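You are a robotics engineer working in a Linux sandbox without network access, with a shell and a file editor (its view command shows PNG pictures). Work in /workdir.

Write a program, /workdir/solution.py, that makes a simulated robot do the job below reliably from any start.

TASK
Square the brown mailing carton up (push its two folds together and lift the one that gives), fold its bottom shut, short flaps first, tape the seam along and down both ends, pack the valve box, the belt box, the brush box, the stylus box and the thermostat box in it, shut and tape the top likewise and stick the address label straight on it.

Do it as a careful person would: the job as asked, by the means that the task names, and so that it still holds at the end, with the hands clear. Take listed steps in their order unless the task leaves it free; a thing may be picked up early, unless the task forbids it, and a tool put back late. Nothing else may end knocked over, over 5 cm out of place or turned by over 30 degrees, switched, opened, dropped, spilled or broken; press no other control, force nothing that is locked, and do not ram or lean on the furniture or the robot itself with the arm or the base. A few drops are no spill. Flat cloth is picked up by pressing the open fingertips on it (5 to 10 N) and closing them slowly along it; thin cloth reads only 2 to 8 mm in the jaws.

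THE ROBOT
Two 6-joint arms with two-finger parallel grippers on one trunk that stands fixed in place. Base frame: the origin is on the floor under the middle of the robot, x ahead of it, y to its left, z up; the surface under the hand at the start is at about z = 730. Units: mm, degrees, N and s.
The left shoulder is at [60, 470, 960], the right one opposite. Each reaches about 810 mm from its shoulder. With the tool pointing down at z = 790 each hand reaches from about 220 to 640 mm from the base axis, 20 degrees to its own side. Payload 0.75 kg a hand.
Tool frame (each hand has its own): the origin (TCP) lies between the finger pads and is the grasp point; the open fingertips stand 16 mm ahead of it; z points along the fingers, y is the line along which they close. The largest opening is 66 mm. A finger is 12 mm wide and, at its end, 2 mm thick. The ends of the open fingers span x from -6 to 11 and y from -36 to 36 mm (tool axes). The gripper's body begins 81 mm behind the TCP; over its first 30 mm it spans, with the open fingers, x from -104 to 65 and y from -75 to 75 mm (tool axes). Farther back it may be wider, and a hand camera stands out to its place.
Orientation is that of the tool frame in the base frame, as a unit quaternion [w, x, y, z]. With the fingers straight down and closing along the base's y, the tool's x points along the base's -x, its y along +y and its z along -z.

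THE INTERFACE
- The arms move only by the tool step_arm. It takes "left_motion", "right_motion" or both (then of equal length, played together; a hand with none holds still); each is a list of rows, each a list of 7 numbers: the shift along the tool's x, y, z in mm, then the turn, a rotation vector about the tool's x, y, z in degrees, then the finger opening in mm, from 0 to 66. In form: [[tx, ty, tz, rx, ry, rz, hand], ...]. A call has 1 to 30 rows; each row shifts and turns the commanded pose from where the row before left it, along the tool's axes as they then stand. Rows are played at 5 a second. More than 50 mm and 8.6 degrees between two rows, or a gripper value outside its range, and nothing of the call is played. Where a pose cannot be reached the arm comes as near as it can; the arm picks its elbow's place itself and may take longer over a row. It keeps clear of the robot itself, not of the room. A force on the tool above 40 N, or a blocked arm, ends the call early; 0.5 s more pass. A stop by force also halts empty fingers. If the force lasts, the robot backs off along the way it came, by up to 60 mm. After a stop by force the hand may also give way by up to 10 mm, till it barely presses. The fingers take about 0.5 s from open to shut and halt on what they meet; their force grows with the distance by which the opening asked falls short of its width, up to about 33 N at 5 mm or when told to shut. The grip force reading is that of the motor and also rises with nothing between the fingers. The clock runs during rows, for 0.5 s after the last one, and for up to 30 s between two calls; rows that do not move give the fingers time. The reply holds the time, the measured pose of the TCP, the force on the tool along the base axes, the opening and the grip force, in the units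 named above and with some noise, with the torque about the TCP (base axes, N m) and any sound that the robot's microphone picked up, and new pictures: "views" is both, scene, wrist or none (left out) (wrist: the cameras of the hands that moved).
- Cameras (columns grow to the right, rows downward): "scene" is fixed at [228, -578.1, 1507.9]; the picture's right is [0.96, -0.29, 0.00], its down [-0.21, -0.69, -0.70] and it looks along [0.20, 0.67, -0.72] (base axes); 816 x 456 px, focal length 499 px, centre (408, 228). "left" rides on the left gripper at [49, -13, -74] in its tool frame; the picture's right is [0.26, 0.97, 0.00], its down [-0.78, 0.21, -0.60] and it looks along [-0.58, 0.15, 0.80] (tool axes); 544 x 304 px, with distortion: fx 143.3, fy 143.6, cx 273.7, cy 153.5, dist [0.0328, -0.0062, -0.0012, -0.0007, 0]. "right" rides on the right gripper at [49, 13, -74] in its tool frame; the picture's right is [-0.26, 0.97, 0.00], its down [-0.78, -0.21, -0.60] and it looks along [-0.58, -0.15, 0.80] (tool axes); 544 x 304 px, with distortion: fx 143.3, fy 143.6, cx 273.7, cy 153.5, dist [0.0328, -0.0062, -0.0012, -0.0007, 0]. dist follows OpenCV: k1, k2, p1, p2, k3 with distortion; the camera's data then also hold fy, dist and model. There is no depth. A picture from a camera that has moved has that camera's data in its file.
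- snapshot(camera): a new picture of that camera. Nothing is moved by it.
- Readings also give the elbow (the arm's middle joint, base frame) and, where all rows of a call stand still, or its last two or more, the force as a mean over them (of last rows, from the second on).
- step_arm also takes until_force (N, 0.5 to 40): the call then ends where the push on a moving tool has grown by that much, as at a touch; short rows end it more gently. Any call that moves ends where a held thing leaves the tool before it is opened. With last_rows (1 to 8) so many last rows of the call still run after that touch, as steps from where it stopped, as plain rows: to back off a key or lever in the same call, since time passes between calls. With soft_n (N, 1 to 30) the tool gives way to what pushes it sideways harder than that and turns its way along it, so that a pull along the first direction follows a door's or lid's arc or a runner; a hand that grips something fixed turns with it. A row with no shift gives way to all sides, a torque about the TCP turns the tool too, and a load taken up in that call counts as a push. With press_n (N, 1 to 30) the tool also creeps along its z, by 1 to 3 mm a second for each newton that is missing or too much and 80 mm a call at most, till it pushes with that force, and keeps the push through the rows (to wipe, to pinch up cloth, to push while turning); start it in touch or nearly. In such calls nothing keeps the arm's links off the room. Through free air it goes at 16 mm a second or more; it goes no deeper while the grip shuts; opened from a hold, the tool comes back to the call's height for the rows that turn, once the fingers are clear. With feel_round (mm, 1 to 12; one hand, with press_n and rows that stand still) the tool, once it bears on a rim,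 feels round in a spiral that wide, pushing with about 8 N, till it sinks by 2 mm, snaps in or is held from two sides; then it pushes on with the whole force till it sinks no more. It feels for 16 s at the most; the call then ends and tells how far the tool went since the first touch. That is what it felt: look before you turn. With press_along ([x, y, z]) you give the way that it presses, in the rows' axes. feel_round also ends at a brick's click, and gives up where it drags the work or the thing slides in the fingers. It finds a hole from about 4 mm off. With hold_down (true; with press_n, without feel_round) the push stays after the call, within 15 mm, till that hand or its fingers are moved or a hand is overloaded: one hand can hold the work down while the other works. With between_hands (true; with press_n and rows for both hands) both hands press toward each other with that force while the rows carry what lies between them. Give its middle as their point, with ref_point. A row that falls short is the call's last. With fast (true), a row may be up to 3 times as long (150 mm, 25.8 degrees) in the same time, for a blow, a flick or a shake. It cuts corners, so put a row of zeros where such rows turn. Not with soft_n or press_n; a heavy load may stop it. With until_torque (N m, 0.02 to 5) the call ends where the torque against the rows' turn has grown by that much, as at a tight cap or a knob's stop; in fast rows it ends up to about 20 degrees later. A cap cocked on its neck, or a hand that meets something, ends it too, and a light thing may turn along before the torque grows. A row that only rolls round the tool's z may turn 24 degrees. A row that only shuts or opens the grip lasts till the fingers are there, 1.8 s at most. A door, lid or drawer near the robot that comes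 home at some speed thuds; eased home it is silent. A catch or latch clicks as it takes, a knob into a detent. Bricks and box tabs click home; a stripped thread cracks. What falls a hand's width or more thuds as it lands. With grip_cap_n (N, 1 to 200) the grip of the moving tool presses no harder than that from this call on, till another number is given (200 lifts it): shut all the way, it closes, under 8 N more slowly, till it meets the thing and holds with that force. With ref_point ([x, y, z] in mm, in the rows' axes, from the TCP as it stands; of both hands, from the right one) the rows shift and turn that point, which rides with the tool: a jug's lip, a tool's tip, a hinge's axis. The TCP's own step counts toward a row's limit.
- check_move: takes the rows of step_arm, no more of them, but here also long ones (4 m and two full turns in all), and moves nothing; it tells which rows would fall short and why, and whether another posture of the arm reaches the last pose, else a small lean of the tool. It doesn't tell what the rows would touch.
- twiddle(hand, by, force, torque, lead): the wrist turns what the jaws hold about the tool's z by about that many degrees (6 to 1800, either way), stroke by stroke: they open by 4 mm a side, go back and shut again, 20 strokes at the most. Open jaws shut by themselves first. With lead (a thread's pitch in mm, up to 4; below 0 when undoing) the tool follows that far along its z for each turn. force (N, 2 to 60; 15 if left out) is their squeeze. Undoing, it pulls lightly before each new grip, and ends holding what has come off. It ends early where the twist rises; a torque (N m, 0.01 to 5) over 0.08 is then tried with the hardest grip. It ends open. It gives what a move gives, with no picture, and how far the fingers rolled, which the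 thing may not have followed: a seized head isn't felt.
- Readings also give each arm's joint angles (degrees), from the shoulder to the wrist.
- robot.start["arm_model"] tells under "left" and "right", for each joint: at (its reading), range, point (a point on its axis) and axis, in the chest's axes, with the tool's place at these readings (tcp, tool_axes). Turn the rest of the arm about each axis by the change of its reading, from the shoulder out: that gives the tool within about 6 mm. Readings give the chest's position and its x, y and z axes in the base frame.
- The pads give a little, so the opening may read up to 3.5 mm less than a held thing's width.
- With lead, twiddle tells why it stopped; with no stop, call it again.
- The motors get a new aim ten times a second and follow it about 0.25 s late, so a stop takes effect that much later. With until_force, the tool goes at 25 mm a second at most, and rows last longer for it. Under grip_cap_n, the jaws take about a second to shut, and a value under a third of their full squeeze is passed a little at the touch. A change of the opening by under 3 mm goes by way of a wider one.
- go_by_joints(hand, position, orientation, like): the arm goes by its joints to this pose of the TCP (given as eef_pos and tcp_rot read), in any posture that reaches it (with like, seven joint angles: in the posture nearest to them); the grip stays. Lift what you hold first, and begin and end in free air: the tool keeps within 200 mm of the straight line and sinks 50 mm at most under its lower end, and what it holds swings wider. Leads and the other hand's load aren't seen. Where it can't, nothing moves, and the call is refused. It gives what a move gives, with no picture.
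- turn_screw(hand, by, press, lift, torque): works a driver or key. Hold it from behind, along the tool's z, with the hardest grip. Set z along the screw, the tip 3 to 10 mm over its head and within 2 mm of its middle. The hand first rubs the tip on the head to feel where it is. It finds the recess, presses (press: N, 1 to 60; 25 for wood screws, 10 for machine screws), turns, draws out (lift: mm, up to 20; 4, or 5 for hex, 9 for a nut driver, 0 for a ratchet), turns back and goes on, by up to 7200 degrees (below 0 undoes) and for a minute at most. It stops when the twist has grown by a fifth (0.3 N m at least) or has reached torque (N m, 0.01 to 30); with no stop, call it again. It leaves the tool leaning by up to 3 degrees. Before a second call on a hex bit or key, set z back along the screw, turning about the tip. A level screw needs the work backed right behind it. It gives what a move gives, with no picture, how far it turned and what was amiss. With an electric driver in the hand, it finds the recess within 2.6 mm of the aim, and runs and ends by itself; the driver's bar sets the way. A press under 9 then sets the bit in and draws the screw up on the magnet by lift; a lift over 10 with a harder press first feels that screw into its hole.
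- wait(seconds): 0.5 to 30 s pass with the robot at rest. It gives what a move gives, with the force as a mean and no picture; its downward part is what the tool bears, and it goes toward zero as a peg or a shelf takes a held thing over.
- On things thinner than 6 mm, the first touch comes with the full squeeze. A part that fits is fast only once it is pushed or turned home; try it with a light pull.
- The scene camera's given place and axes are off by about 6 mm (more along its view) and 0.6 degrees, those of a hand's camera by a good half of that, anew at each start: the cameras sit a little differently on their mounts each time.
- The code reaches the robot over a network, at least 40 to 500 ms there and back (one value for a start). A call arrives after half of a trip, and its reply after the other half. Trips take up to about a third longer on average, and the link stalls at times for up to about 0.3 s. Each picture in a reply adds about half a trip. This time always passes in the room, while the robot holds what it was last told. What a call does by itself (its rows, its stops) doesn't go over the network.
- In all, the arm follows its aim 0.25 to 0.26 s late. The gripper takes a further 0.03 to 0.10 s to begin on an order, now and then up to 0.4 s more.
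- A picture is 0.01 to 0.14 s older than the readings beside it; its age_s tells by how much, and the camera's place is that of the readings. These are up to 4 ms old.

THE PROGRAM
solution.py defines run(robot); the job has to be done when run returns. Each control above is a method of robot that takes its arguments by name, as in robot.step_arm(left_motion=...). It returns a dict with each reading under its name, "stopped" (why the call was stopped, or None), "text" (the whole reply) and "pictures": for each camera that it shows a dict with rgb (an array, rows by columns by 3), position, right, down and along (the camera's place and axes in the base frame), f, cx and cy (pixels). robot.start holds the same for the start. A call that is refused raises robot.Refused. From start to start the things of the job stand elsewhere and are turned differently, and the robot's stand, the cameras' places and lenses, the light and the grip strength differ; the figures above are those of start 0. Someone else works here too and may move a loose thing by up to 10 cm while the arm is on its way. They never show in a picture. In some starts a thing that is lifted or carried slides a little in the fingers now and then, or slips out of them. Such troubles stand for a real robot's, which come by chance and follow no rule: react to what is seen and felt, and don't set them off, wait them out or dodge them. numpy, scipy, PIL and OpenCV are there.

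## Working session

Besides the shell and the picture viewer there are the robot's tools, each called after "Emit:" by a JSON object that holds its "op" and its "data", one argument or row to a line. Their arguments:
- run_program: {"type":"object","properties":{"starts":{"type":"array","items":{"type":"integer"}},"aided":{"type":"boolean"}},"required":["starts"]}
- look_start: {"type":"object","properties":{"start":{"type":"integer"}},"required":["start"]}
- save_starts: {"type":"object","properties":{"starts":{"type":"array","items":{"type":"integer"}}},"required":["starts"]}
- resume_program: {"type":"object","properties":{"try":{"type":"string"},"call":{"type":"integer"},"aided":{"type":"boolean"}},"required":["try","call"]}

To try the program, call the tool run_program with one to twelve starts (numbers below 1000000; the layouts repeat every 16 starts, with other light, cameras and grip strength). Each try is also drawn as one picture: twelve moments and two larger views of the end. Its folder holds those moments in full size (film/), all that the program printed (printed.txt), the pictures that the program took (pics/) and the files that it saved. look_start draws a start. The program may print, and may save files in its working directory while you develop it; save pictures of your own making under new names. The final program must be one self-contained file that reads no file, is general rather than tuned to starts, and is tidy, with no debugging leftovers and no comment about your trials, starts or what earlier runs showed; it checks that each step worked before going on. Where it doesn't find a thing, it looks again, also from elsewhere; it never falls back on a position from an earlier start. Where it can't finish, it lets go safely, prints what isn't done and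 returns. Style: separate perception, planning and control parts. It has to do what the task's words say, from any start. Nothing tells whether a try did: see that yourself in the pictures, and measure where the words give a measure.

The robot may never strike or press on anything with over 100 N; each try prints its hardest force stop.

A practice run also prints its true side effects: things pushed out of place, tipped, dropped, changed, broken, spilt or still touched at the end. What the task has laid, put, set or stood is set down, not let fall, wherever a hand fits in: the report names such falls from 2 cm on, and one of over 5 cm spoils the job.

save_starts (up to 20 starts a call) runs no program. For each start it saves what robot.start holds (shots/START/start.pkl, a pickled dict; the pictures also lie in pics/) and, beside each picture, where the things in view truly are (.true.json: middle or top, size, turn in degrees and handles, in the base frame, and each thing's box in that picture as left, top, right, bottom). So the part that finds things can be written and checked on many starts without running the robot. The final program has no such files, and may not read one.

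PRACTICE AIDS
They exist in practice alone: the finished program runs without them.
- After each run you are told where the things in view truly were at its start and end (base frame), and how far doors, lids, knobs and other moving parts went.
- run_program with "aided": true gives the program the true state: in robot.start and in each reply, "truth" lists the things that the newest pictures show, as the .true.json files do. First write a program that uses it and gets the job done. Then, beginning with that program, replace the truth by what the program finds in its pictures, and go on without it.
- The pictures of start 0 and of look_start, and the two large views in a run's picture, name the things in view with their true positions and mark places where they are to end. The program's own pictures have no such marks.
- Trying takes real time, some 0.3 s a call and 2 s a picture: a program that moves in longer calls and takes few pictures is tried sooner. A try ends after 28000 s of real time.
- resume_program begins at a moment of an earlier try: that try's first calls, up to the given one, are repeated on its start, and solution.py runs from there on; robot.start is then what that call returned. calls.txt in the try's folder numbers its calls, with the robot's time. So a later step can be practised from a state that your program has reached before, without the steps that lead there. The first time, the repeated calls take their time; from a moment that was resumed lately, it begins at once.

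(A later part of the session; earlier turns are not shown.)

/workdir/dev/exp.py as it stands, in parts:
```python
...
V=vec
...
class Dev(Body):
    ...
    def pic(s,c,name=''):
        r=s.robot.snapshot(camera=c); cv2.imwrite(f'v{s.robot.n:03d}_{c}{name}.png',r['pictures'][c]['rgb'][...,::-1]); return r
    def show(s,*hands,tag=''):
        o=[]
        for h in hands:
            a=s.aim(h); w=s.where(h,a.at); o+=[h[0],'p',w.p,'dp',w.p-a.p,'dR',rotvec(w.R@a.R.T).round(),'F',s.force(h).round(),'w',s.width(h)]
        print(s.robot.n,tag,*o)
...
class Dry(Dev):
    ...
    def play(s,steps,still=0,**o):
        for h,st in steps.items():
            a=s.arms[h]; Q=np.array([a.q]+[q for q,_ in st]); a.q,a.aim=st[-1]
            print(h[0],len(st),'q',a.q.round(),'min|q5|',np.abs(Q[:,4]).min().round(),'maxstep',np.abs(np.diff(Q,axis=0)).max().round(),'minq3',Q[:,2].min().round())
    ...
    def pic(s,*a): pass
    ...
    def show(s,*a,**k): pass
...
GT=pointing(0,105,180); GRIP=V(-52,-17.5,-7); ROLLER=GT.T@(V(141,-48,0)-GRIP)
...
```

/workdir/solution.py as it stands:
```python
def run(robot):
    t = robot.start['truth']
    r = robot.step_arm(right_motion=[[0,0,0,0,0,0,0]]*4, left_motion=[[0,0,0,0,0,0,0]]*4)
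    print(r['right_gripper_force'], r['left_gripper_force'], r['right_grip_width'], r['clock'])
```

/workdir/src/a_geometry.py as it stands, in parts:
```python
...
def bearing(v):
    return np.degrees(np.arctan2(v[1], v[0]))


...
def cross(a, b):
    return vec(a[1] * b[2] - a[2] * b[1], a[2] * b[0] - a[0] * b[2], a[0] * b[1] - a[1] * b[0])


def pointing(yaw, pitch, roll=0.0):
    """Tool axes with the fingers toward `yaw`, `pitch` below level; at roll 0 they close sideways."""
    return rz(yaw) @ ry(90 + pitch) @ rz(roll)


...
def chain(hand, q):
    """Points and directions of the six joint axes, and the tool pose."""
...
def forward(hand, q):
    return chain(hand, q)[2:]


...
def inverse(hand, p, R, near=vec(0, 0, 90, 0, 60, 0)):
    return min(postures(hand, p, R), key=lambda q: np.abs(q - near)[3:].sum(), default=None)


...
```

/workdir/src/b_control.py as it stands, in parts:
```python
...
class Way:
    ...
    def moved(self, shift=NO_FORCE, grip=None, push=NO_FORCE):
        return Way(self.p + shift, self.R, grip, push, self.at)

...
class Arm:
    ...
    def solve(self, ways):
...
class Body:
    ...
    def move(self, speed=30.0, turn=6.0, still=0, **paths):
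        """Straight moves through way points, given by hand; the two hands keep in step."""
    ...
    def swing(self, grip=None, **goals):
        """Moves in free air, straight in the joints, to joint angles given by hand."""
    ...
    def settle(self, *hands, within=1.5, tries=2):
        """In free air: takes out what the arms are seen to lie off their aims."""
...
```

```bash
cd /workdir && cat src/b_control.py && cat dev/exp.py
```

```text
# ======================================================================================
# Control: true poses and wanted forces are turned into rows for the soft, sagging arms
# ======================================================================================

STIFFNESS = np.radians(vec(43, 265, 227, 10, 37, 10.4))     # N m per degree of each joint
FRICTION = vec(0.22, 0.57, 0.45, 0.17, 0.11, 0.33)          # degrees by which a joint stops short
UNCARRIED = (0.7, 0.8, 0.1)                                 # kg that sag at elbow, wrist and hand
FINGERTIP = vec(0, 0, 16)
NO_FORCE = np.zeros(3)


class Trouble(Exception):
    """A step did not come off."""


class Way:
    """A way point: the tool's point `at` goes to `p` and pushes there with the force `push`."""

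    def __init__(self, p, R, grip=None, push=NO_FORCE, at=np.zeros(3)):
        self.R, self.grip, self.push, self.at = R, grip, np.asarray(push, float), at
        self.p = np.asarray(p, float)

    def point(self, at):
        return self.p + self.R @ (at - self.at)

    def toward(self, goal, share):
        start = self.point(goal.at)
        return Way(start + share * (goal.p - start), self.R @ rot(share * rotvec(self.R.T @ goal.R)),
                   goal.grip, self.push + share * (goal.push - self.push), goal.at)

    def moved(self, shift=NO_FORCE, grip=None, push=NO_FORCE):
        return Way(self.p + shift, self.R, grip, push, self.at)

    @property
    def tcp(self):
        return self.p - self.R @ self.at


class Arm:
    """One arm's calibration, what it was last told, and the model of its sag and friction."""

    def __init__(self, hand):
        self.hand = hand
        self.offset = np.zeros(6)       # true joint angles less the read ones
        self.mount = np.zeros(6)        # turn and shift of the hand camera on its mount
        self.bias = np.zeros(6)         # what the sag model was seen to miss
        self.drag = np.zeros(6)         # the way in which each joint last slid
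        self.load = (0.0, np.zeros(3))  # mass and centre of what the hand carries
        self.grip = 66.0
        self.q = self.aim = self.command = None

    def lead(self, q, way, drag):
        """By how much the motors must be told to go beyond q to get there and push as wanted."""
        points, axes, tcp, R = chain(self.hand, q)
        loads = [(points[2], 9.81 * UNCARRIED[0] * Z, 2), (points[3], 9.81 * UNCARRIED[1] * Z, 3),
                 (tcp - 100 * R[:, 2], 9.81 * UNCARRIED[2] * Z, 6),
                 (tcp + R @ self.load[1], 9.81 * self.load[0] * Z, 6), (tcp + R @ way.at, way.push, 6)]
        torque = np.zeros(6)
        for place, force, joints in loads:
            torque[:joints] += (np.cross(place - points, force) * axes).sum(1)[:joints] / 1000
        return torque / STIFFNESS + drag * FRICTION + self.bias

    def rows(self, steps):
        """Rows for a list of (joint angles, way point), each with the state that it leaves."""
        q, drag, command, grip, out = self.q, self.drag, self.command, self.grip, []
        for q_next, way in steps:
            drag = np.clip(drag + (q_next - q) / 0.25, -1, 1)
            q, grip = q_next, grip if way.grip is None else float(way.grip)
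            p, R = forward(self.hand, q - self.offset + self.lead(q, way, drag))
            shift, turn = command[1].T @ (p - command[0]), rotvec(command[1].T @ R)
            shift *= min(1, 49.5 / max(np.linalg.norm(shift), 1e-9))
            turn *= min(1, 8.5 / max(np.linalg.norm(turn), 1e-9))
            command = (command[0] + command[1] @ shift, command[1] @ rot(turn))
            out.append(([float(v) for v in (*shift, *turn, grip)], (q, way, drag, command, grip)))
        return out

    def solve(self, ways):
        q, steps = self.q, []
        for way in ways:
            q_next = inverse(self.hand, way.tcp, way.R, q)
            if q_next is None or np.abs(q_next - q).max() > 45:
                raise Trouble(f'the {self.hand} hand cannot reach {way.p.round()}')
            q = q_next
            steps.append((q, way))
        return steps


class Body:
    """Both arms and the link to the robot."""

    def __init__(self, robot):
        self.robot, self.reply = robot, robot.start
        self.arms = {hand: Arm(hand) for hand in SIDE}

    def joints(self, hand):
        return read_joints(self.reply, hand) + self.arms[hand].offset

    def where(self, hand, at=np.zeros(3)):
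        """The measured true pose, as a way point of the tool's point `at`."""
        p, R = forward(hand, self.joints(hand))
        return Way(p + R @ at, R, at=at)

    def aim(self, hand):
        return self.arms[hand].aim

    def width(self, hand):
        return self.reply[hand + '_grip_width']

    def force(self, hand):
        return vec(*self.reply.get(hand + '_mean force', self.reply[hand + '_force']))

    def anchor(self, hand, q=None):
        """Gives the arm an absolute command, so that the rows after it start from a known one."""
        arm = self.arms[hand]
        now = self.joints(hand)
        q = now if q is None else q
        arm.q, arm.aim = q, Way(*forward(hand, q))
        arm.drag, arm.bias = np.clip((q - now) / 0.25, -1, 1), np.zeros(6)
        told = q - arm.offset + arm.lead(q, arm.aim, arm.drag)
        arm.command = p, R = forward(hand, told)
        x, y, z, w = Rotation.from_matrix(R).as_quat()
        like = np.insert(told * JOINT_SIGN[hand], 2, 0.0)
        self.reply = self.robot.go_by_joints(hand=hand, position=p.tolist(), orientation=[w, x, y, z],
                                             like=like.tolist())

    def play(self, steps, still=0, **options):
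        """Plays (joint angles, way point) steps of one or both arms together."""
        count = max(len(s) for s in steps.values()) + still
        rows = {hand: self.arms[hand].rows(s + s[-1:] * (count - len(s))) for hand, s in steps.items()}
        for first in range(0, count, 30):
            part = {hand: r[first:first + 30] for hand, r in rows.items()}
            self.reply = self.robot.step_arm(**{hand + '_motion': [row for row, _ in r] for hand, r in part.items()},
                                             **options)
            for hand, r in part.items():
                arm = self.arms[hand]
                arm.q, arm.aim, arm.drag, arm.command, arm.grip = r[-1][1]
            if self.reply['stopped']:
                for hand in part:
                    arm = self.arms[hand]
                    arm.q, arm.aim, arm.command = self.joints(hand), self.where(hand), read_pose(self.reply, hand)
                raise Trouble(self.reply['stopped'])

    def move(self, speed=30.0, turn=6.0, still=0, **paths):
        """Straight moves through way points, given by hand; the two hands keep in step."""
        paths = {hand: [w] if isinstance(w, Way) else w for hand, w in paths.items()}
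        last = {hand: self.arms[hand].aim for hand in paths}
        fine = {hand: [] for hand in paths}
        for goals in zip(*paths.values()):
            pairs = [(last[hand], goal) for hand, goal in zip(paths, goals)]
            count = max(int(np.ceil(max(np.linalg.norm(b.p - a.point(b.at)) / speed,
                                        np.linalg.norm(b.tcp - a.tcp) / 40,
                                        np.linalg.norm(rotvec(a.R.T @ b.R)) / turn,
                                        np.linalg.norm(b.push - a.push) / 4, 1e-3))) for a, b in pairs)
            for hand, (a, b) in zip(paths, pairs):
                fine[hand] += [a.toward(b, (i + 1) / count) for i in range(count)]
                last[hand] = b
        self.play({hand: self.arms[hand].solve(ways) for hand, ways in fine.items()}, still)

    def swing(self, grip=None, **goals):
        """Moves in free air, straight in the joints, to joint angles given by hand."""
        count = 1
        while True:
            steps = {}
            for hand, goal in goals.items():
                start = self.arms[hand].q
                path = [start + (goal - start) * i / count for i in range(count + 1)]
                steps[hand] = [(q, Way(*forward(hand, q), grip)) for q in path]
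            excess = max(max(np.linalg.norm(b.p - a.p) / 42, np.linalg.norm(rotvec(a.R.T @ b.R)) / 7.5,
                             np.abs(qb - qa).max() / 12)
                         for s in steps.values() for (qa, a), (qb, b) in zip(s, s[1:]))
            if excess <= 1:
                return self.play({hand: s[1:] for hand, s in steps.items()})
            count = max(count + 1, int(count * excess))

    def settle(self, *hands, within=1.5, tries=2):
        """In free air: takes out what the arms are seen to lie off their aims."""
        for _ in range(tries):
            off = [hand for hand in hands
                   if np.linalg.norm(self.where(hand, self.aim(hand).at).p - self.aim(hand).p) > within]
            if not off:
                return
            for hand in off:
                arm = self.arms[hand]
                miss = arm.q - self.joints(hand)
                miss[np.abs(miss) < 0.07] = 0
                arm.bias = np.clip(arm.bias + miss, -4, 4)
                arm.drag = np.where(miss * arm.drag < 0, 0.8 * np.sign(miss), arm.drag)
            self.play({hand: [(self.arms[hand].q, self.aim(hand))] for hand in off})
"""Development harness: loads the parts in src/ and adds logging, checkpoints and truth printing."""
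import glob, pickle, copy, os, traceback
for _f in sorted(glob.glob('/workdir/src/*.py')): exec(compile(open(_f).read(),_f,'exec'))
np.set_printoptions(precision=1, suppress=True, linewidth=200)
V=vec
CAL={0:{'left':V(1.1,.3,-.8,-2.6,1.9,-.2, 0,-.2,0,-.1,-1.1,2.2),'right':V(.4,.7,-.7,-.6,.4,-1.1, 0,.4,0,.7,.6,-1.4)},
     3:{'left':V(2.2,-.2,-.2,-5.1,1.2,-1.5, .2,.2,0,-3.5,2.3,1.2),'right':V(-1,.1,-.2,2.8,1.5,-.2, .2,0,0,-.6,.2,-2.4)}}
class Tap:
    """Counts and logs the calls."""
    def __init__(s,robot,n=0): s.robot=robot; s.n=n; s.start=robot.start; s.Refused=robot.Refused; s.log=[dict(robot.start,n=n)]; s.truth={}; s.see(robot.start)
    def see(s,r):
        s.now=r.get('truth',[])
        for t in s.now: s.truth[t['name']]=t
    def __getattr__(s,k):
        f=getattr(s.robot,k)
        def g(**kw):
            r=f(**kw); s.n+=1; s.log.append(dict(r,n=s.n,call=k,kw=kw)); s.see(r); return r
        return g
class Dev(Body):
    def __init__(s,robot,cal=None,state=None):
        Body.__init__(s,Tap(robot))
        if state:
            d=pickle.load(open(glob.glob(f'/workdir/runs/{state[0]}*/ck_{state[1]}.pkl')[0],'rb'))
            s.arms,s.robot.n,s.reply,s.mem=d['arms'],d['n'],d['reply'],d['mem']
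        else:
            s.mem={}
            for h in SIDE:
                if cal is not None: s.arms[h].offset,s.arms[h].mount=CAL[cal][h][:6],CAL[cal][h][6:]
                s.anchor(h)
    def ck(s,name):
        pickle.dump(dict(arms=s.arms,n=s.robot.n,reply={k:v for k,v in s.reply.items() if k!='pictures'},mem=s.mem),open(f'ck_{name}.pkl','wb')); print('checkpoint',name,'call',s.robot.n)
    def pic(s,c,name=''):
        r=s.robot.snapshot(camera=c); cv2.imwrite(f'v{s.robot.n:03d}_{c}{name}.png',r['pictures'][c]['rgb'][...,::-1]); return r
    def show(s,*hands,tag=''):
        o=[]
        for h in hands:
            a=s.aim(h); w=s.where(h,a.at); o+=[h[0],'p',w.p,'dp',w.p-a.p,'dR',rotvec(w.R@a.R.T).round(),'F',s.force(h).round(),'w',s.width(h)]
        print(s.robot.n,tag,*o)
    def thing(s,name):
        for k,t in s.robot.truth.items():
            if k.endswith(name): return t
    def angles(s):
        d={t['name'][21:].replace(' flap','').replace(' bottom','B').replace(' top','T').replace(' wall','W'):round(t['now'],1) for t in s.robot.now if 'now' in t}
        c=[t for t in s.robot.now if t['name'].endswith('carton')]
        print('    ',' '.join(f'{k}={d[k]:g}' for k in sorted(d,key=lambda k:k[::-1])),*[f"C={t['centre']} yaw {t['yaw']} tilt {t.get('tilt')}" for t in c])
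def experiment(cal=None,state=None):
    def deco(f):
        def run(robot):
            b=Dev(robot,cal,state)
            try: f(b)
            except Trouble as e: print('TROUBLE',e); print(''.join(traceback.format_tb(e.__traceback__)[1:2])); b.pic('scene')
            finally: pickle.dump(b.robot.log,open('log.pkl','wb'))
        return run
    return deco
class Dry(Dev):
    """Kinematics only: prints the joint angles after each move."""
    def __init__(s,state):
        d=pickle.load(open(glob.glob(f'/workdir/runs/{state[0]}*/ck_{state[1]}.pkl')[0],'rb')); s.arms,s.mem,s.reply=d['arms'],d['mem'],d['reply']; s.robot=s; s.n=0
    def play(s,steps,still=0,**o):
        for h,st in steps.items():
            a=s.arms[h]; Q=np.array([a.q]+[q for q,_ in st]); a.q,a.aim=st[-1]
            print(h[0],len(st),'q',a.q.round(),'min|q5|',np.abs(Q[:,4]).min().round(),'maxstep',np.abs(np.diff(Q,axis=0)).max().round(),'minq3',Q[:,2].min().round())
    def joints(s,h): return s.arms[h].q
    def wait(s,**k): pass
    def pic(s,*a): pass
    def ck(s,*a): pass
    def show(s,*a,**k): pass
    def angles(s): pass
_experiment=experiment
def experiment(cal=None,state=None):
    def deco(f):
        if f.__module__=='__main__': f(Dry(state))
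        return _experiment(cal,state)(f)
    return deco
GT=pointing(0,105,180); GRIP=V(-52,-17.5,-7); ROLLER=GT.T@(V(141,-48,0)-GRIP)
def gunR(md,lean):
    m=heading(md); c,s=cos_sin(lean); a=-Z*c-m*s; bb=-m*c+Z*s
    return np.c_[a,bb,cross(a,bb)]
def pickgun(b,centre,yaw):
    G=rz(yaw); R=G@GT; p=centre+G@GRIP; pre=Way(p+Z*60,R,45); near=V(0,0,0,0,60,180)
    q=inverse('right',pre.p,R,near); b.swing(right=q+V(0,-25,-15,0,0,0),grip=45); b.swing(right=q); b.settle('right'); b.move(right=Way(p,R),speed=12); b.show('right')
    b.move(right=Way(p,R,0),still=2); b.arms['right'].load=(.45,GT.T@(V(25,0,0)-GRIP))
    b.move(right=Way(p+Z*20,R),speed=8); b.move(right=Way(p+Z*90,R),speed=15); b.show('right')
def gunpose(b,C,G):
    t=b.thing('gun'); d=G.T@(V(*t['handles'][0])-V(*t['centre'])); c=G.T@(V(*t['centre'])-C)
    L=np.degrees(np.arctan2(-d[0],d[2]))-10.6; co,s=cos_sin(L)
    heard=[l for r in b.robot.log[getattr(b,'_h',0):] for l in r.get('text','').split('\n') if l.startswith('heard')]
    b._h=len(b.robot.log); print('     gun roller',V(c[0]+141*s-48*co,c[1]-1.5*d[1],c[2]-141*co-48*s),'lean',round(L,1),heard)
Dev.gunpose=gunpose; Dry.gunpose=lambda *a:None
```

```bash
cd /workdir && cat dev/x_tape1.py && cat dev/s_tape.py && cat dev/gunlog.py
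```

```text
import sys; sys.path.insert(0,'/workdir/dev')
from exp import *
@experiment(cal=0,state=('026','long'))
def run(b):
    C=V(368,1,913.5); yaw=-58.5; G=rz(yaw); md=yaw+180; U=G[:,0]
    b.move(right=b.aim('right').moved(V(0,-200,30)))
    print(postures('right',V(400,-435,760),rz(-14)@GT),postures('right',V(400,-435,760),rz(7)@GT))
    pickgun(b,V(439,-430,759),-14)
    def gun(u,z,lean,f=NO_FORCE,v=0): return Way(C+G@V(u,v,z),gunR(md,lean)@GT,None,f,ROLLER)
    def hold(u,z,f=0,g=66): return Way(C+G@V(u,0,z),G@pointing(-20,60,180),g,-f*Z,FINGERTIP)
    def side(z,f=0): return Way(C+G@V(-40,60,z),G@pointing(-45,40,180),0,-f*Z,FINGERTIP)
    def rep(): print('w',b.width('right'),end=''); b.gunpose(C,G)
    b.swing(right=b.arms['right'].q+V(0,-15,-20,0,0,0))
    w=gun(230,40,-10); print(postures('right',w.tcp,w.R))
    b.swing(right=inverse('right',w.tcp,w.R,V(0,0,0,0,40,0))); b.move(right=w)
    b.move(left=hold(-55,75)); b.move(left=hold(-55,4,12),speed=10)
    b.move(right=gun(150,-52,-10)); b.settle('right'); rep(); b.pic('right'); b.ck('gun')
    for f in (0,1,2,3,4): b.move(right=gun(126,-52,-10,-f*U),speed=5); rep()
    b.move(right=gun(126,0,-10,-3.5*U),speed=6); rep()
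    b.move(right=[gun(114+12*c,12*s,-10,-3.5*c*U-4*s*Z) for c,s in map(cos_sin,(20,40,60,75,90))]+[gun(95,12,-8,-4.5*Z-U)],speed=4); rep()
    b.move(right=gun(20,12,-5,-4.5*Z-U),speed=8); rep(); b.pic('scene')
    b.move(left=[hold(-55,25),side(30)],speed=15); b.move(left=side(3,10),speed=8); b.show('left')
    b.move(right=gun(-50,12,0,-4.5*Z-U),speed=8); rep()
    b.move(right=gun(-100,12,25,-4*Z-U),speed=6,turn=4); rep(); b.pic('scene'); b.ck('end')
    b.move(right=[gun(-114-12*s,12*c,35+20*s,3*s*U-4*c*Z) for c,s in map(cos_sin,(0,20,40,60,75,90))],speed=4,turn=4); rep(); b.pic('left')
    b.move(right=gun(-126,-50,55,3*U),speed=5); rep(); b.angles(); b.pic('left')
    b.move(right=[gun(-150,-60,50),gun(-155,-75,10)],speed=8); rep()
    b.move(right=gun(-200,0,0),speed=12); b.move(right=gun(-100,100,-10),speed=20); rep()
    b.move(left=[side(30),Way(C+G@V(-230,60,0),G@pointing(-40,10,180),66)]); b.pic('left'); b.pic('scene'); b.angles()
import sys; sys.path.insert(0,'/workdir/dev')
from exp import *
import itertools
HAND=np.array([(x,y,z) for x in(-15,15) for y in(-75,75) for z in(-81,-111)]+[(x,y,z) for x in(-104,-60) for y in(-21,21) for z in(-92,-128)]+[(65,y,z) for y in(-25,25) for z in(-75,-111)]+[(x,y,z) for x,y in((40,0),(-40,0),(0,40),(0,-40)) for z in(-140,-200,-235)],float)
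def slab(P): 
    dx=P[:,0]-170; dz=P[:,2]-833
    return np.min(np.where((dx>0)&(dz>0),np.hypot(dx,dz),np.maximum(dx,dz)))
PATH=[(155,-55,10),(125,-55,8),(125,0,8),(60,12,3),(0,12,0),(-60,12,0),(-100,12,15),(-113,12,30),(-125,0,48),(-125,-45,52),(-145,-60,45),(-145,-70,15)]
def score(p,roll,yaw,cx,cy,top):
    GT=pointing(0,p,roll); a=-36 if p<95 else -42; GRIP=V(a,-17.5,-3); RO=GT.T@(V(141,-48,0)-GRIP); G=rz(yaw); best=None
    for br in (1,-1):
        m=[1e9]*4; ok=True
        for u,z,L in PATH:
            R=gunR(yaw+180,L)@GT; t=V(cx,cy,top)+G@V(u,0,z)-R@RO
            Q=[q for q in postures('right',t,R) if q[4]*br>0]
            if not Q: ok=False; break
            q=Q[0]; d=np.linalg.norm(t-200*R[:,2]-shoulder('right'))
            if u<155 and np.abs(q-ql).max()>110: ok=False; break
            ql=q; m=np.minimum(m,[600-d,abs(q[4]),175-np.abs(q[[3,5]]).max(),slab(HAND@R.T+t)])
        if ok and (best is None or m[1]>best[1]): best=m
    return best
if __name__=='__main__':
  for p,roll in itertools.product((75,82,90,100),(0,)):
    print('p',p,'roll',roll)
    for cx in (380,420,460,500,540):
        out=[]
        for yaw in range(-100,1,10):
            ys=[]
            for cy in range(-160,101,20):
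                s=[score(p,roll,yaw,cx,cy,t) for t in(915,837)]
                if all(m is not None and m[0]>15 and m[1]>9 and m[2]>5 and m[3]>12 for m in s): ys.append(cy)
            if ys: out.append(f'{yaw}:[{ys[0]},{ys[-1]}]')
        if out: print('   cx',cx,*out)
import sys,glob,pickle
sys.path.insert(0,'/workdir/dev')
from exp import *
d=glob.glob('/workdir/runs/'+sys.argv[1]+'*')[0]
L=pickle.load(open(d+'/log.pkl','rb')); h='right'
for r in L:
    T=[t for t in r.get('truth',[]) if 'gun' in t['name']]
    if h+'_eef_pos' in r and T:
        t=T[0]; q=read_joints(r,h)+CAL[0][h][:6]; p,R=forward(h,q)
        c=R.T@(V(*t['centre'])-p); d=c-R.T@(V(*t['handles'][0])-p)
        print(r['n'],r['clock'],'q',q.round(),'c',c.round(),'pivot',round(np.degrees(np.arctan2(d[2],d[0])),1),'pry',round(np.degrees(np.arcsin(d[1]/95.3)),1),'w',r[h+'_grip_width'],'g',(R.T@-Z*10).round(),[l for l in r['text'].split('\n') if l.startswith('heard')])
```

View /workdir/start0/pics/000_scene.png

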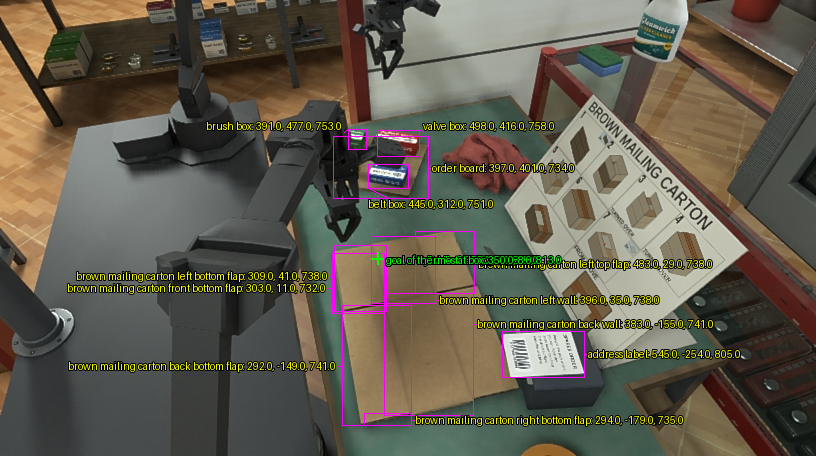

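```bash
cd /workdir && ls runs runs/035* | head -90; cat shots/0/pics/000_scene.true.json | head -150 | tr -d '\n ' | cut -c1-3000; cat rep.sh last.sh crop.py mont.py
```

```text
runs:
002_start5
003_start0
004_start0
004_start3
005_start0
005_start3
006_start0
007_start0
008_start0
009_start0
010_start0
011_start0
012_start0
013_start0
014_start0
015_start0
015_start3
016_start0
017_start0
018_start0
019_start0
020_start0
021_start0
022_start0
023_start0
024_start0
025_start0
026_start0
027_start0
028_start0
029_start0
030_start0
031_start0
032_start0
033_start0
034_start0
035_start0
036_start1
036_start2
036_start4
036_start5
036_start6
036_start7

runs/035_start0:
calls.txt
ck_end.pkl
ck_gun.pkl
film
film.png
log.pkl
pics
printed.txt
solution.py
v104_right.png
v113_scene.png
v118_scene.png
v120_left.png
v122_left.png
v127_left.png
v128_scene.png
{"time_s":0.0,"things":[{"name":"brownmailingcarton","centre":[394.0,5.0,732.0],"size":[220.0,101.0,4.0],"yaw":-94.0,"tilt":0,"foot_top_z":[730.0,733.0]},{"name":"valvebox","centre":[498.0,416.0,758.0],"size":[104.0,38.0,38.0],"yaw":-32.0,"tilt":0,"foot_top_z":[739.0,777.0],"box":[377,130,419,156]},{"name":"brownmailingcartoninside","top":[350.0,8.0,813.0],"size":[208.0,148.0],"yaw":-94.0},{"name":"beltbox","centre":[445.0,312.0,751.0],"size":[84.0,55.0,24.0],"yaw":-32.0,"tilt":0,"foot_top_z":[739.0,763.0],"box":[368,164,408,188]},{"name":"brushbox","centre":[391.0,477.0,753.0],"size":[66.0,42.0,28.0],"yaw":-32.0,"tilt":0,"foot_top_z":[739.0,767.0],"box":[348,129,366,149]},{"name":"stylusbox","centre":[358.0,361.0,750.0],"size":[50.0,36.0,22.0],"yaw":-32.0,"tilt":0,"foot_top_z":[739.0,761.0]},{"name":"thermostatbox","centre":[294.0,418.0,755.0],"size":[46.0,46.0,32.0],"yaw":-32.0,"tilt":0,"foot_top_z":[739.0,771.0]},{"name":"addresslabel","centre":[545.0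,-254.0,805.0],"size":[76.0,114.0,0.0],"yaw":-104.0,"tilt":0,"foot_top_z":[804.0,806.0],"box":[502,331,584,377]},{"name":"brownmailingcartonleftbottomflap","centre":[309.0,41.0,738.0],"handles":[[275.0,17.0,739.0]],"moves":"turns","axis":[-0.07,-1.0,0.03],"pivot":[349.0,38.0,738.0],"now":0.0,"shut_open":[90.0,0.0],"box":[334,245,386,311]},{"name":"brownmailingcartonfrontbottomflap","centre":[303.0,11.0,732.0],"handles":[[273.0,49.0,732.0]],"moves":"turns","axis":[0.07,1.0,0.0],"pivot":[344.0,8.0,732.0],"now":0.0,"shut_open":[90.0,0.0],"box":[332,253,384,313]},{"name":"brownmailingcartonleftwall","centre":[396.0,35.0,738.0],"moves":"turns","axis":[-1.0,0.07,0.0],"pivot":[391.0,-45.0,739.0],"now":2.0,"shut_open":[90.0,0.0],"box":[371,236,435,303]},{"name":"brownmailingcartonbackbottomflap","centre":[292.0,-149.0,741.0],"handles":[[258.0,-182.0,741.0]],"moves":"turns","axis":[-0.07,-1.0,0.0],"pivot":[333.0,-151.0,741.0],"now":0.0,"shut_open":[90.0,0.0],"box":[342,305,411,425]},{"name":"brownmailingcartonbackwall","centre":[383.0,-155.0,741.0],"moves":"turns","axis":[-1.0,0.07,0.0],"pivot":[376.0,-265.0,739.0],"now":178.0,"shut_open":[90.0,0.0],"box":[384,293,473,415]},{"name":"brownmailingcartonrightbottomflap","centre":[294.0,-179.0,735.0],"handles":[[264.0,-151.0,734.0]],"moves":"turns","axis":[0.07,1.0,-0.03],"pivot":[335.0,-182.0,735.0],"now":-0.0,"shut_open":[90.0,0.0],"box":[364,413,411,425]},{"name":"brownmailingcartonlefttopflap","centre":[483.0,29.0,738.0],"handles":[[516.0,27.0,738.0]],"moves":"turns","axis":[0.07,1.0,-0.03],"pivot":[443.0,32.0,738.0],"now":0.0,"shut_open":[90.0,0.0],"box":[415,231,474,293]},{"name":"orderboard","centre":[397.0,401.0,734.0],"size":[200.0,300.0,9.0],"yaw":-122.0,"tilt":0,"foot_top_z":[730.0,739.0],"box":[333,136,428,198]}]}
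#!/bin/bash
# side by side: cropped scene pictures and wrist pictures of the newest run
cd /workdir; python3 crop.py $1 $2 $3 $4 ${5:-1.4} 3 >/dev/null; cp viz/m.png viz/a.png; ./last.sh 3 ${6:-0.8} 'v*[tt].png'
python3 - <<'P'
import cv2,numpy as np,os
ims=[cv2.imread(f) for f in('viz/a.png','viz/m.png') if os.path.exists(f)]; w=max(i.shape[1] for i in ims)
cv2.imwrite('viz/m.png',np.vstack([np.pad(i,((0,0),(0,w-i.shape[1]),(0,0))) for i in ims]))
P
#!/bin/bash
# last.sh cols scale [glob]: montage of the newest run's own pictures
rm -f /workdir/viz/m.png; d=$(ls -d /workdir/runs/* | tail -1); python3 /workdir/mont.py $1 $2 $d/${3:-v*.png} 2>/dev/null; echo $d
import sys,glob,cv2,numpy as np,os
# crop.py x0 y0 x1 y1 scale cols [glob] [run]
x0,y0,x1,y1=map(int,sys.argv[1:5]); s=float(sys.argv[5]); cols=int(sys.argv[6]); pat=sys.argv[7] if len(sys.argv)>7 else 'v*scene.png'
d='/workdir/runs/'+sys.argv[8] if len(sys.argv)>8 else sorted(glob.glob('/workdir/runs/*'))[-1]
if os.path.exists('/workdir/viz/m.png'): os.remove('/workdir/viz/m.png')
F=sorted(glob.glob(d+'/'+pat)); ims=[]
for f in F:
    i=cv2.resize(cv2.imread(f)[y0:y1,x0:x1],None,fx=s,fy=s,interpolation=cv2.INTER_CUBIC); cv2.putText(i,os.path.basename(f)[:-4],(2,12),0,.4,(0,255,255),1); ims.append(i)
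while len(ims)%cols: ims.append(ims[0]*0)
cv2.imwrite('/workdir/viz/m.png',np.vstack([np.hstack(ims[i:i+cols]) for i in range(0,len(ims),cols)])); print(d)
import sys, cv2, numpy as np
def montage(files, out, cols=2, scale=1.0):
    ims=[cv2.imread(f) for f in files]
    ims=[cv2.resize(i,None,fx=scale,fy=scale,interpolation=cv2.INTER_CUBIC if scale>1 else cv2.INTER_AREA) for i in ims]
    h=max(i.shape[0] for i in ims); w=max(i.shape[1] for i in ims)
    rows=-(-len(ims)//cols)
    M=np.zeros((rows*h,cols*w,3),np.uint8)
    for k,i in enumerate(ims):
        M[k//cols*h:k//cols*h+i.shape[0],k%cols*w:k%cols*w+i.shape[1]]=i
        cv2.putText(M,files[k].split('/')[-1][:-4],(k%cols*w+4,k//cols*h+14),0,0.45,(0,255,255),1)
    cv2.imwrite(out,M)
if __name__=='__main__':
    montage(sys.argv[3:],'/workdir/viz/m.png',int(sys.argv[1]),float(sys.argv[2]))
```

```bash
cd /workdir && python3 - <<'P'
import re
s=open('dev/exp.py').read()
s=s.replace("GT=pointing(0,105,180); GRIP=V(-52,-17.5,-7)","GT=pointing(0,90,180); GRIP=V(-44,-17.5,-7)")
s=s[:s.index('def pickgun')]+'''RIM=V(141,-48,-29)
def leaning(centre,yaw,share,lift=0):
    """gun tipped onto the rim of its roller"""
    G=rz(yaw)@ry(22*min(1,1.5*share))@rx(50*share); n=G.T@-Z; k=np.hypot(n[0],n[1])
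    foot=centre+rz(yaw)@RIM+Z*(12*k+lift)
    return Way(foot,G@GT,None,at=GT.T@(RIM-GRIP))
def pickgun(b,centre,yaw):
    G=rz(yaw); R=G@GT; p=centre+G@GRIP; pre=Way(p+Z*60,R,45); near=V(0,0,0,0,60,180)
    q=inverse('right',pre.p,R,near); b.swing(right=q+V(0,-25,-15,0,0,0),grip=45); b.swing(right=q); b.settle('right'); b.move(right=Way(p,R),speed=12); b.show('right')
    b.move(right=Way(p,R,0),still=2); b.arms['right'].load=(.3,V(0,0,0))
    for s in (.25,.5,.75,1): b.move(right=leaning(centre,yaw,s),turn=4); b.show('right')
    b.arms['right'].load=(.45,GT.T@(V(25,0,0)-GRIP))
    b.move(right=leaning(centre,yaw,1,30),speed=8); b.move(right=leaning(centre,yaw,1,170),speed=25); b.show('right')
'''+s[s.index('def gunpose'):]
open('dev/exp.py','w').write(s)
s=open('dev/x_tape1.py').read()
s=s.replace("    b.swing(right=b.arms['right'].q+V(0,-15,-20,0,0,0))\n","    b.pic('right'); b.pic('scene'); q=b.arms['right'].q; b.swing(right=V(0,-25,105,q[3],0,q[5])); b.swing(right=V(0,-25,105,0,-10,0))\n")
s=s.replace("V(0,0,0,0,40,0)","V(0,0,0,0,-40,0)")
open('solution.py','w').write(s)
P
python3 solution.py
```

```text
r 7 q [12. -2. 97. 40. 92. 81.] min|q5| 74.0 maxstep 5.0 minq3 80.0
[array([   5.9,   23.8,  122.6,   -0. ,   33.5, -160.1])] []
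r 37 q [   6.  -10.  109.   -0.   42. -160.] min|q5| 42.0 maxstep 7.0 minq3 97.0
r 8 q [   6.   15.  124.   -0.   42. -160.] min|q5| 42.0 maxstep 3.0 minq3 109.0
r 5 q [   6.   24.  124.   -0.   31. -160.] min|q5| 31.0 maxstep 2.0 minq3 124.0
r 1 q [   6.   24.  124.   -0.   31. -160.] min|q5| 31.0 maxstep 0.0 minq3 124.0Traceback (most recent call last):
  File "/workdir/solution.py", line 3, in <module>
    @experiment(cal=0,state=('026','long'))
     ~~~~~~~~~~^^^^^^^^^^^^^^^^^^^^^^^^^^^^
  File "/workdir/dev/exp.py", line 72, in deco
    if f.__module__=='__main__': f(Dry(state))
                                 ~^^^^^^^^^^^^
  File "/workdir/solution.py", line 8, in run
    pickgun(b,V(439,-430,759),-14)
    ~~~~~~~^^^^^^^^^^^^^^^^^^^^^^^
  File "/workdir/dev/exp.py", line 89, in pickgun
    for s in (.25,.5,.75,1): b.move(right=leaning(centre,yaw,s),turn=4); b.show('right')
                             ~~~~~~^^^^^^^^^^^^^^^^^^^^^^^^^^^^^^^^^^^^
  File "/workdir/src/b_control.py", line 157, in move
    self.play({hand: self.arms[hand].solve(ways) for hand, ways in fine.items()}, still)
                     ~~~~~~~~~~~~~~~~~~~~~^^^^^^
  File "/workdir/src/b_control.py", line 82, in solve
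    raise Trouble(f'the {self.hand} hand cannot reach {way.p.round()}')
exp.Trouble: the right hand cannot reach [ 564. -511.  732.]
```

```bash
cd /workdir && cat > dev/s_gun.py <<'P'
import sys; sys.path.insert(0,'/workdir/dev')
from exp import *
import itertools
def path(c,yaw,w,e,r,sh,n=8):
    R=rz(yaw)@GT; q=inverse('right',c+rz(yaw)@GRIP,R,V(0,0,0,0,60,180))
    if q is None: return None
    Q=[q]
    for i in range(1,n+1):
        s=i/n; G=rz(yaw+w*s)@ry(e*s)@rx(r*s); k=np.hypot(*(G.T@Z)[:2])
        foot=c+rz(yaw)@RIM+Z*12*k+sh*s
        q=inverse('right',foot+G@(GRIP-RIM),G@GT,Q[-1])
        if q is None or np.abs(q-Q[-1]).max()>40: return None
        Q.append(q)
    return np.array(Q)
cases=[(V(439+dx,-450+dy,759),y) for dx in(-50,25,100) for dy in(-70,0,70) for y in(-20,-10,0,10,20)]
cases=[(c,y) for c,y in cases if inverse('right',c+rz(y)@GRIP,rz(y)@GT,V(0,0,0,0,60,180)) is not None]
print(len(cases)); out=[]
for w,e,r in itertools.product(range(-60,61,20),(15,30,45),(-50,-30,0,30,50,65)):
    pitch=np.degrees(np.arcsin(np.cos(np.radians(e))*np.cos(np.radians(r))))
    if pitch>46: continue
    for sx in (0,-40):
        ok=[path(c,y,w,e,r,V(sx,0,0)) is not None for c,y in cases]
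        out.append((sum(ok),w,e,r,sx,round(pitch)))
for o in sorted(out)[::-1][:14]: print(o)
P
python3 dev/s_gun.py; grep -l "gun" shots/*/pics/*.true.json | while read f; do python3 -c "
import json,sys
for t in json.load(open('$f'))['things']:
    if 'gun' in t['name']: print('$f'[6:8],t['centre'],t['yaw'])"; done
```

```text
36
(22, 0, 45, 0, 0, 45)
(22, 0, 45, 0, -40, 45)
(18, 60, 45, 0, -40, 45)
(18, 60, 45, -30, 0, 38)
(18, 60, 45, -30, -40, 38)
(18, 60, 15, -50, -40, 38)
(18, 40, 45, 0, -40, 45)
(18, 40, 45, -30, 0, 38)
(18, 40, 45, -30, -40, 38)
(18, 40, 30, -50, -40, 34)
(18, 40, 15, -50, 0, 38)
(18, 40, 15, -50, -40, 38)
(18, 20, 30, -50, 0, 34)
(18, 20, 30, -50, -40, 34)
```

```bash
cd /workdir && cat > dev/s_gun.py <<'P'
import sys; sys.path.insert(0,'/workdir/dev')
from exp import *
import itertools
AT=GT.T@(RIM-GRIP)
def place(q,foot):
    q=q.copy()
    for _ in range(12):
        P,A,t,R=chain('right',q); p=t+R@AT; k=np.hypot(*(GT@R.T@Z)[:2]); d=foot+12*k*Z-p
        if np.abs(d).max()<.05: return q
        q[:3]+=np.clip(np.degrees(np.linalg.lstsq(np.cross(A[:3],p-P[:3]).T,d,rcond=None)[0]),-10,10)
def path(c,yaw,q4,q5,d6,sh,n=6):
    R=rz(yaw)@GT; q0=inverse('right',c+rz(yaw)@GRIP,R,V(0,0,0,0,60,180))
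    Q=[q0]; I=[]
    for i in range(1,n+1):
        s=i/n; q=Q[-1].copy(); q[3:]=q0[3:]+s*V(q4,q5-q0[4],-d6*np.sign(q0[5]))
        q=place(q,c+rz(yaw)@RIM+sh*s)
        if q is None or q[2]<25: return None
        Q.append(q); G=forward('right',q)[1]@GT.T
        I.append((bearing(G[:,0])-yaw,-np.degrees(np.arcsin(G[2,0])),np.degrees(np.arctan2(G[2,1],G[2,2])),np.degrees(np.arcsin(G[2,2]))))
    return np.array(Q),np.array(I)
if __name__=='__main__':
  cases=[(V(439+dx,-450+dy,759),y) for dx in(-50,25,100) for dy in(-70,70) for y in(-20,0,20)]
  cases=[(c,y) for c,y in cases if inverse('right',c+rz(y)@GRIP,rz(y)@GT,V(0,0,0,0,60,180)) is not None]
  print(len(cases)); out=[]
  for q4,q5,sx,sy in itertools.product((30,45,60,80),(60,75,90),(0,-40,-80),(0,)):
    P=[path(c,y,q4,q5,0,V(sx,sy,0)) for c,y in cases]; ok=[p for p in P if p is not None]
    if len(ok)>=len(cases)-0:
        E=np.array([p[1][-1] for p in ok]); print(q4,q5,sx,sy,len(ok),'yaw/e/r/pitch',E.min(0).round(),E.max(0).round(),'q3',min(p[0][:,2].min() for p in ok).round())
P
python3 dev/s_gun.py
```

```text
18
30 60 0 0 18 yaw/e/r/pitch [-27.   2.   9.  58.] [-20.  25.  30.  64.] q3 85.0
30 60 -40 0 18 yaw/e/r/pitch [-27.   5.   7.  57.] [-20.  27.  31.  64.] q3 92.0
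30 60 -80 0 18 yaw/e/r/pitch [-27.   7.   5.  55.] [-20.  28.  32.  64.] q3 95.0
30 75 0 0 18 yaw/e/r/pitch [-26.   7.   6.  48.] [-16.  34.  39.  60.] q3 74.0
30 75 -40 0 18 yaw/e/r/pitch [-27.  10.   3.  46.] [-16.  35.  40.  59.] q3 82.0
30 75 -80 0 18 yaw/e/r/pitch [-28.  13.   1.  44.] [-16.  37.  42.  58.] q3 90.0
30 90 0 0 18 yaw/e/r/pitch [-25.  11.   2.  38.] [-11.  42.  49.  55.] q3 62.0
30 90 -40 0 18 yaw/e/r/pitch [-27.  15.  -1.  35.] [-11.  44.  51.  53.] q3 71.0
30 90 -80 0 18 yaw/e/r/pitch [-29.  18.  -4.  32.] [-11.  46.  53.  51.] q3 78.0
45 60 0 0 18 yaw/e/r/pitch [-38.   3.  18.  49.] [-28.  34.  40.  52.] q3 84.0
45 60 -40 0 18 yaw/e/r/pitch [-40.   6.  15.  48.] [-29.  35.  40.  52.] q3 92.0
45 60 -80 0 18 yaw/e/r/pitch [-41.   9.  13.  47.] [-29.  36.  40.  52.] q3 95.0
45 75 0 0 18 yaw/e/r/pitch [-36.   8.  16.  38.] [-22.  43.  50.  47.] q3 75.0
45 75 -40 0 18 yaw/e/r/pitch [-39.  12.  13.  36.] [-23.  45.  51.  46.] q3 83.0
45 75 -80 0 18 yaw/e/r/pitch [-42.  15.  10.  34.] [-24.  46.  52.  46.] q3 90.0
45 90 0 0 18 yaw/e/r/pitch [-32.  12.  14.  26.] [-15.  52.  62.  42.] q3 63.0
45 90 -40 0 18 yaw/e/r/pitch [-36.  16.  11.  23.] [-15.  54.  64.  40.] q3 72.0
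45 90 -80 0 18 yaw/e/r/pitch [-41.  20.   6.  20.] [-16.  56.  66.  39.] q3 80.0
60 60 0 0 18 yaw/e/r/pitch [-50.   7.  24.  39.] [-36.  44.  48.  41.] q3 85.0
60 60 -40 0 18 yaw/e/r/pitch [-53.  10.  21.  40.] [-37.  45.  48.  41.] q3 92.0
60 60 -80 0 18 yaw/e/r/pitch [-56.  13.  18.  39.] [-38.  46.  47.  41.] q3 95.0
60 75 0 0 18 yaw/e/r/pitch [-47.  12.  24.  28.] [-28.  54.  60.  33.] q3 77.0
60 75 -40 0 18 yaw/e/r/pitch [-51.  16.  20.  27.] [-29.  55.  60.  33.] q3 85.0
60 75 -80 0 18 yaw/e/r/pitch [-56.  19.  15.  26.] [-31.  57.  61.  33.] q3 91.0
60 90 0 0 18 yaw/e/r/pitch [-39.  15.  26.  14.] [-17.  63.  74.  27.] q3 66.0
60 90 -40 0 18 yaw/e/r/pitch [-46.  19.  20.  12.] [-18.  66.  76.  26.] q3 74.0
60 90 -80 0 18 yaw/e/r/pitch [-55.  23.  13.  10.] [-20.  68.  77.  25.] q3 83.0
80 60 0 0 18 yaw/e/r/pitch [-70.  14.  27.  24.] [-45.  59.  60.  31.] q3 87.0
80 60 -40 0 18 yaw/e/r/pitch [-75.  17.  22.  25.] [-47.  60.  59.  31.] q3 92.0
80 60 -80 0 18 yaw/e/r/pitch [-81.  19.  17.  26.] [-49.  60.  58.  31.] q3 95.0
80 75 0 0 18 yaw/e/r/pitch [-65.  19.  28.  16.] [-31.  70.  71.  18.] q3 81.0
80 75 -40 0 18 yaw/e/r/pitch [-76.  23.  19.  17.] [-35.  71.  70.  18.] q3 87.0
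80 75 -80 0 18 yaw/e/r/pitch [-88.  26.   9.  17.] [-38.  72.  70.  18.] q3 92.0
80 90 0 0 18 yaw/e/r/pitch [-48.  22.  43.   3.] [-11.  80.  86.   9.] q3 72.0
80 90 -40 0 18 yaw/e/r/pitch [-72.  27.  19.   3.] [-14.  83.  87.   8.] q3 80.0
80 90 -80 0 18 yaw/e/r/pitch [-116.   31.  -22.    2.] [-19.  84.  87.   8.] q3 86.0
```

```bash
cd /workdir && python3 - <<'P'
s=open('dev/exp.py').read()
a=s.index('def leaning'); z=s.index('def gunpose')
s=s[:a]+'''def tipping(centre,yaw,q0,n=14):
    AT=GT.T@(RIM-GRIP); q=q0.copy(); out=[]
    for i in range(1,n+1):
        s=i/n; q=q.copy(); q[3:]=q0[3:]+s*V(55,88-q0[4],0); foot=centre+rz(yaw)@RIM-X*25*s
        for _ in range(8):
            P,A,t,R=chain('right',q); p=t+R@AT; d=foot+12*np.hypot(*(GT@R.T@Z)[:2])*Z-p
            q[:3]+=np.degrees(np.linalg.solve(np.cross(A[:3],p-P[:3]).T,d))
        out.append((q,Way(*forward('right',q))))
    return out
def pickgun(b,centre,yaw):
    G=rz(yaw); R=G@GT; p=centre+G@GRIP; pre=Way(p+Z*60,R,45); near=V(0,0,0,0,60,180)
    q=inverse('right',pre.p,R,near); b.swing(right=q+V(0,-25,-15,0,0,0),grip=45); b.swing(right=q); b.settle('right'); b.move(right=Way(p,R),speed=12); b.show('right')
    b.move(right=Way(p,R,0),still=2); b.arms['right'].load=(.3,V(0,0,0))
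    st=tipping(centre,yaw,b.arms['right'].q)
    for i in (0,5,10): b.play({'right':st[i:i+5]}); b.show('right')
    b.arms['right'].load=(.45,GT.T@(V(25,0,0)-GRIP))
    b.move(right=b.aim('right').moved(Z*30),speed=8); b.move(right=b.aim('right').moved(Z*120),speed=25); b.show('right')
'''+s[z:]
open('dev/exp.py','w').write(s)
P
python3 solution.py
```

```text
r 7 q [12. -2. 97. 40. 92. 81.] min|q5| 74.0 maxstep 5.0 minq3 80.0
[array([   5.9,   23.8,  122.6,   -0. ,   33.5, -160.1])] []
r 37 q [   6.  -10.  109.   -0.   42. -160.] min|q5| 42.0 maxstep 7.0 minq3 97.0
r 8 q [   6.   15.  124.   -0.   42. -160.] min|q5| 42.0 maxstep 3.0 minq3 109.0
r 5 q [   6.   24.  124.   -0.   31. -160.] min|q5| 31.0 maxstep 2.0 minq3 124.0
r 1 q [   6.   24.  124.   -0.   31. -160.] min|q5| 31.0 maxstep 0.0 minq3 124.0
r 5 q [   2.   23.  113.   20.   51. -160.] min|q5| 31.0 maxstep 4.0 minq3 113.0
r 5 q [  -8.   26.  102.   39.   72. -160.] min|q5| 51.0 maxstep 4.0 minq3 102.0
r 4 q [ -20.   32.   95.   55.   88. -160.] min|q5| 72.0 maxstep 4.0 minq3 95.0
r 4 q [ -20.   28.   94.   55.   90. -157.] min|q5| 88.0 maxstep 1.0 minq3 94.0
r 5 q [ -20.   19.   84.   57.  101. -141.] min|q5| 90.0 maxstep 3.0 minq3 84.0
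r 14 q [   0.  -25.  105.   57.   -0. -141.] min|q5| 0.0 maxstep 7.0 minq3 84.0
r 12 q [  0. -25. 105.   0. -10.   0.] min|q5| 0.0 maxstep 12.0 minq3 105.0
[array([  22.2,   -1.9,  117.8,  159.6,   27.5, -151.7]), array([ 22.2,  -1.9, 117.8, -20.4, -27.5,  28.3])]
r 9 q [ 22.  -2. 118. -20. -27.  28.] min|q5| 10.0 maxstep 3.0 minq3 105.0
r 1 q [ 22.  -2. 118. -20. -27.  28.] min|q5| 27.0 maxstep 0.0 minq3 118.0
l 3 q [ -51.   11.   92.  -17.   51. -145.] min|q5| 46.0 maxstep 2.0 minq3 92.0
l 8 q [ -51.   15.  100.  -21.   39. -139.] min|q5| 39.0 maxstep 2.0 minq3 92.0
r 5 q [ 37.   8. 126.   7. -45.   5.] min|q5| 27.0 maxstep 8.0 minq3 118.0
w 0.0r 5 q [ 41.   9. 125.  13. -45.   0.] min|q5| 45.0 maxstep 1.0 minq3 125.0
w 0.0r 1 q [ 41.   9. 125.  13. -45.   0.] min|q5| 45.0 maxstep 0.0 minq3 125.0
w 0.0r 1 q [ 41.   9. 125.  13. -45.   0.] min|q5| 45.0 maxstep 0.0 minq3 125.0
w 0.0r 1 q [ 41.   9. 125.  13. -45.   0.] min|q5| 45.0 maxstep 0.0 minq3 125.0
w 0.0r 1 q [ 41.   9. 125.  13. -45.   0.] min|q5| 45.0 maxstep 0.0 minq3 125.0
w 0.0r 9 q [ 41.   2. 122.  17. -35.  -4.] min|q5| 35.0 maxstep 1.0 minq3 122.0
w 0.0r 13 q [ 47.   2. 119.  29. -34. -17.] min|q5| 33.0 maxstep 2.0 minq3 119.0
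w 0.0r 10 q [ 60.   7. 111.  49. -40. -37.] min|q5| 34.0 maxstep 2.0 minq3 111.0
w 0.0l 9 q [-33.  24.  91. -57.  60. -81.] min|q5| 39.0 maxstep 12.0 minq3 91.0
l 4 q [-33.  26.  93. -59.  58. -77.] min|q5| 58.0 maxstep 1.0 minq3 91.0
r 9 q [ 71.  15.  99.  63. -45. -55.] min|q5| 40.0 maxstep 2.0 minq3 99.0
w 0.0r 9 q [ 83.  33.  72.  79. -53. -97.] min|q5| 45.0 maxstep 5.0 minq3 72.0
w 0.0r 12 q [  89.   61.   30.   89.  -58. -143.] min|q5| 53.0 maxstep 5.0 minq3 30.0
w 0.0r 10 q [  89.   64.   35.   85.  -58. -135.] min|q5| 58.0 maxstep 1.0 minq3 30.0
w 0.0r 11 q [ 83.  39.  76.  71. -56. -69.] min|q5| 56.0 maxstep 14.0 minq3 22.0
w 0.0r 8 q [ 84.  36.  67.  80. -54. -74.] min|q5| 54.0 maxstep 1.0 minq3 67.0
r 8 q [ 73.  13.  87.  80. -42. -66.] min|q5| 42.0 maxstep 4.0 minq3 67.0
w 0.0l 10 q [-10.  19. 138. -87.  80. -23.] min|q5| 58.0 maxstep 9.0 minq3 91.0
```

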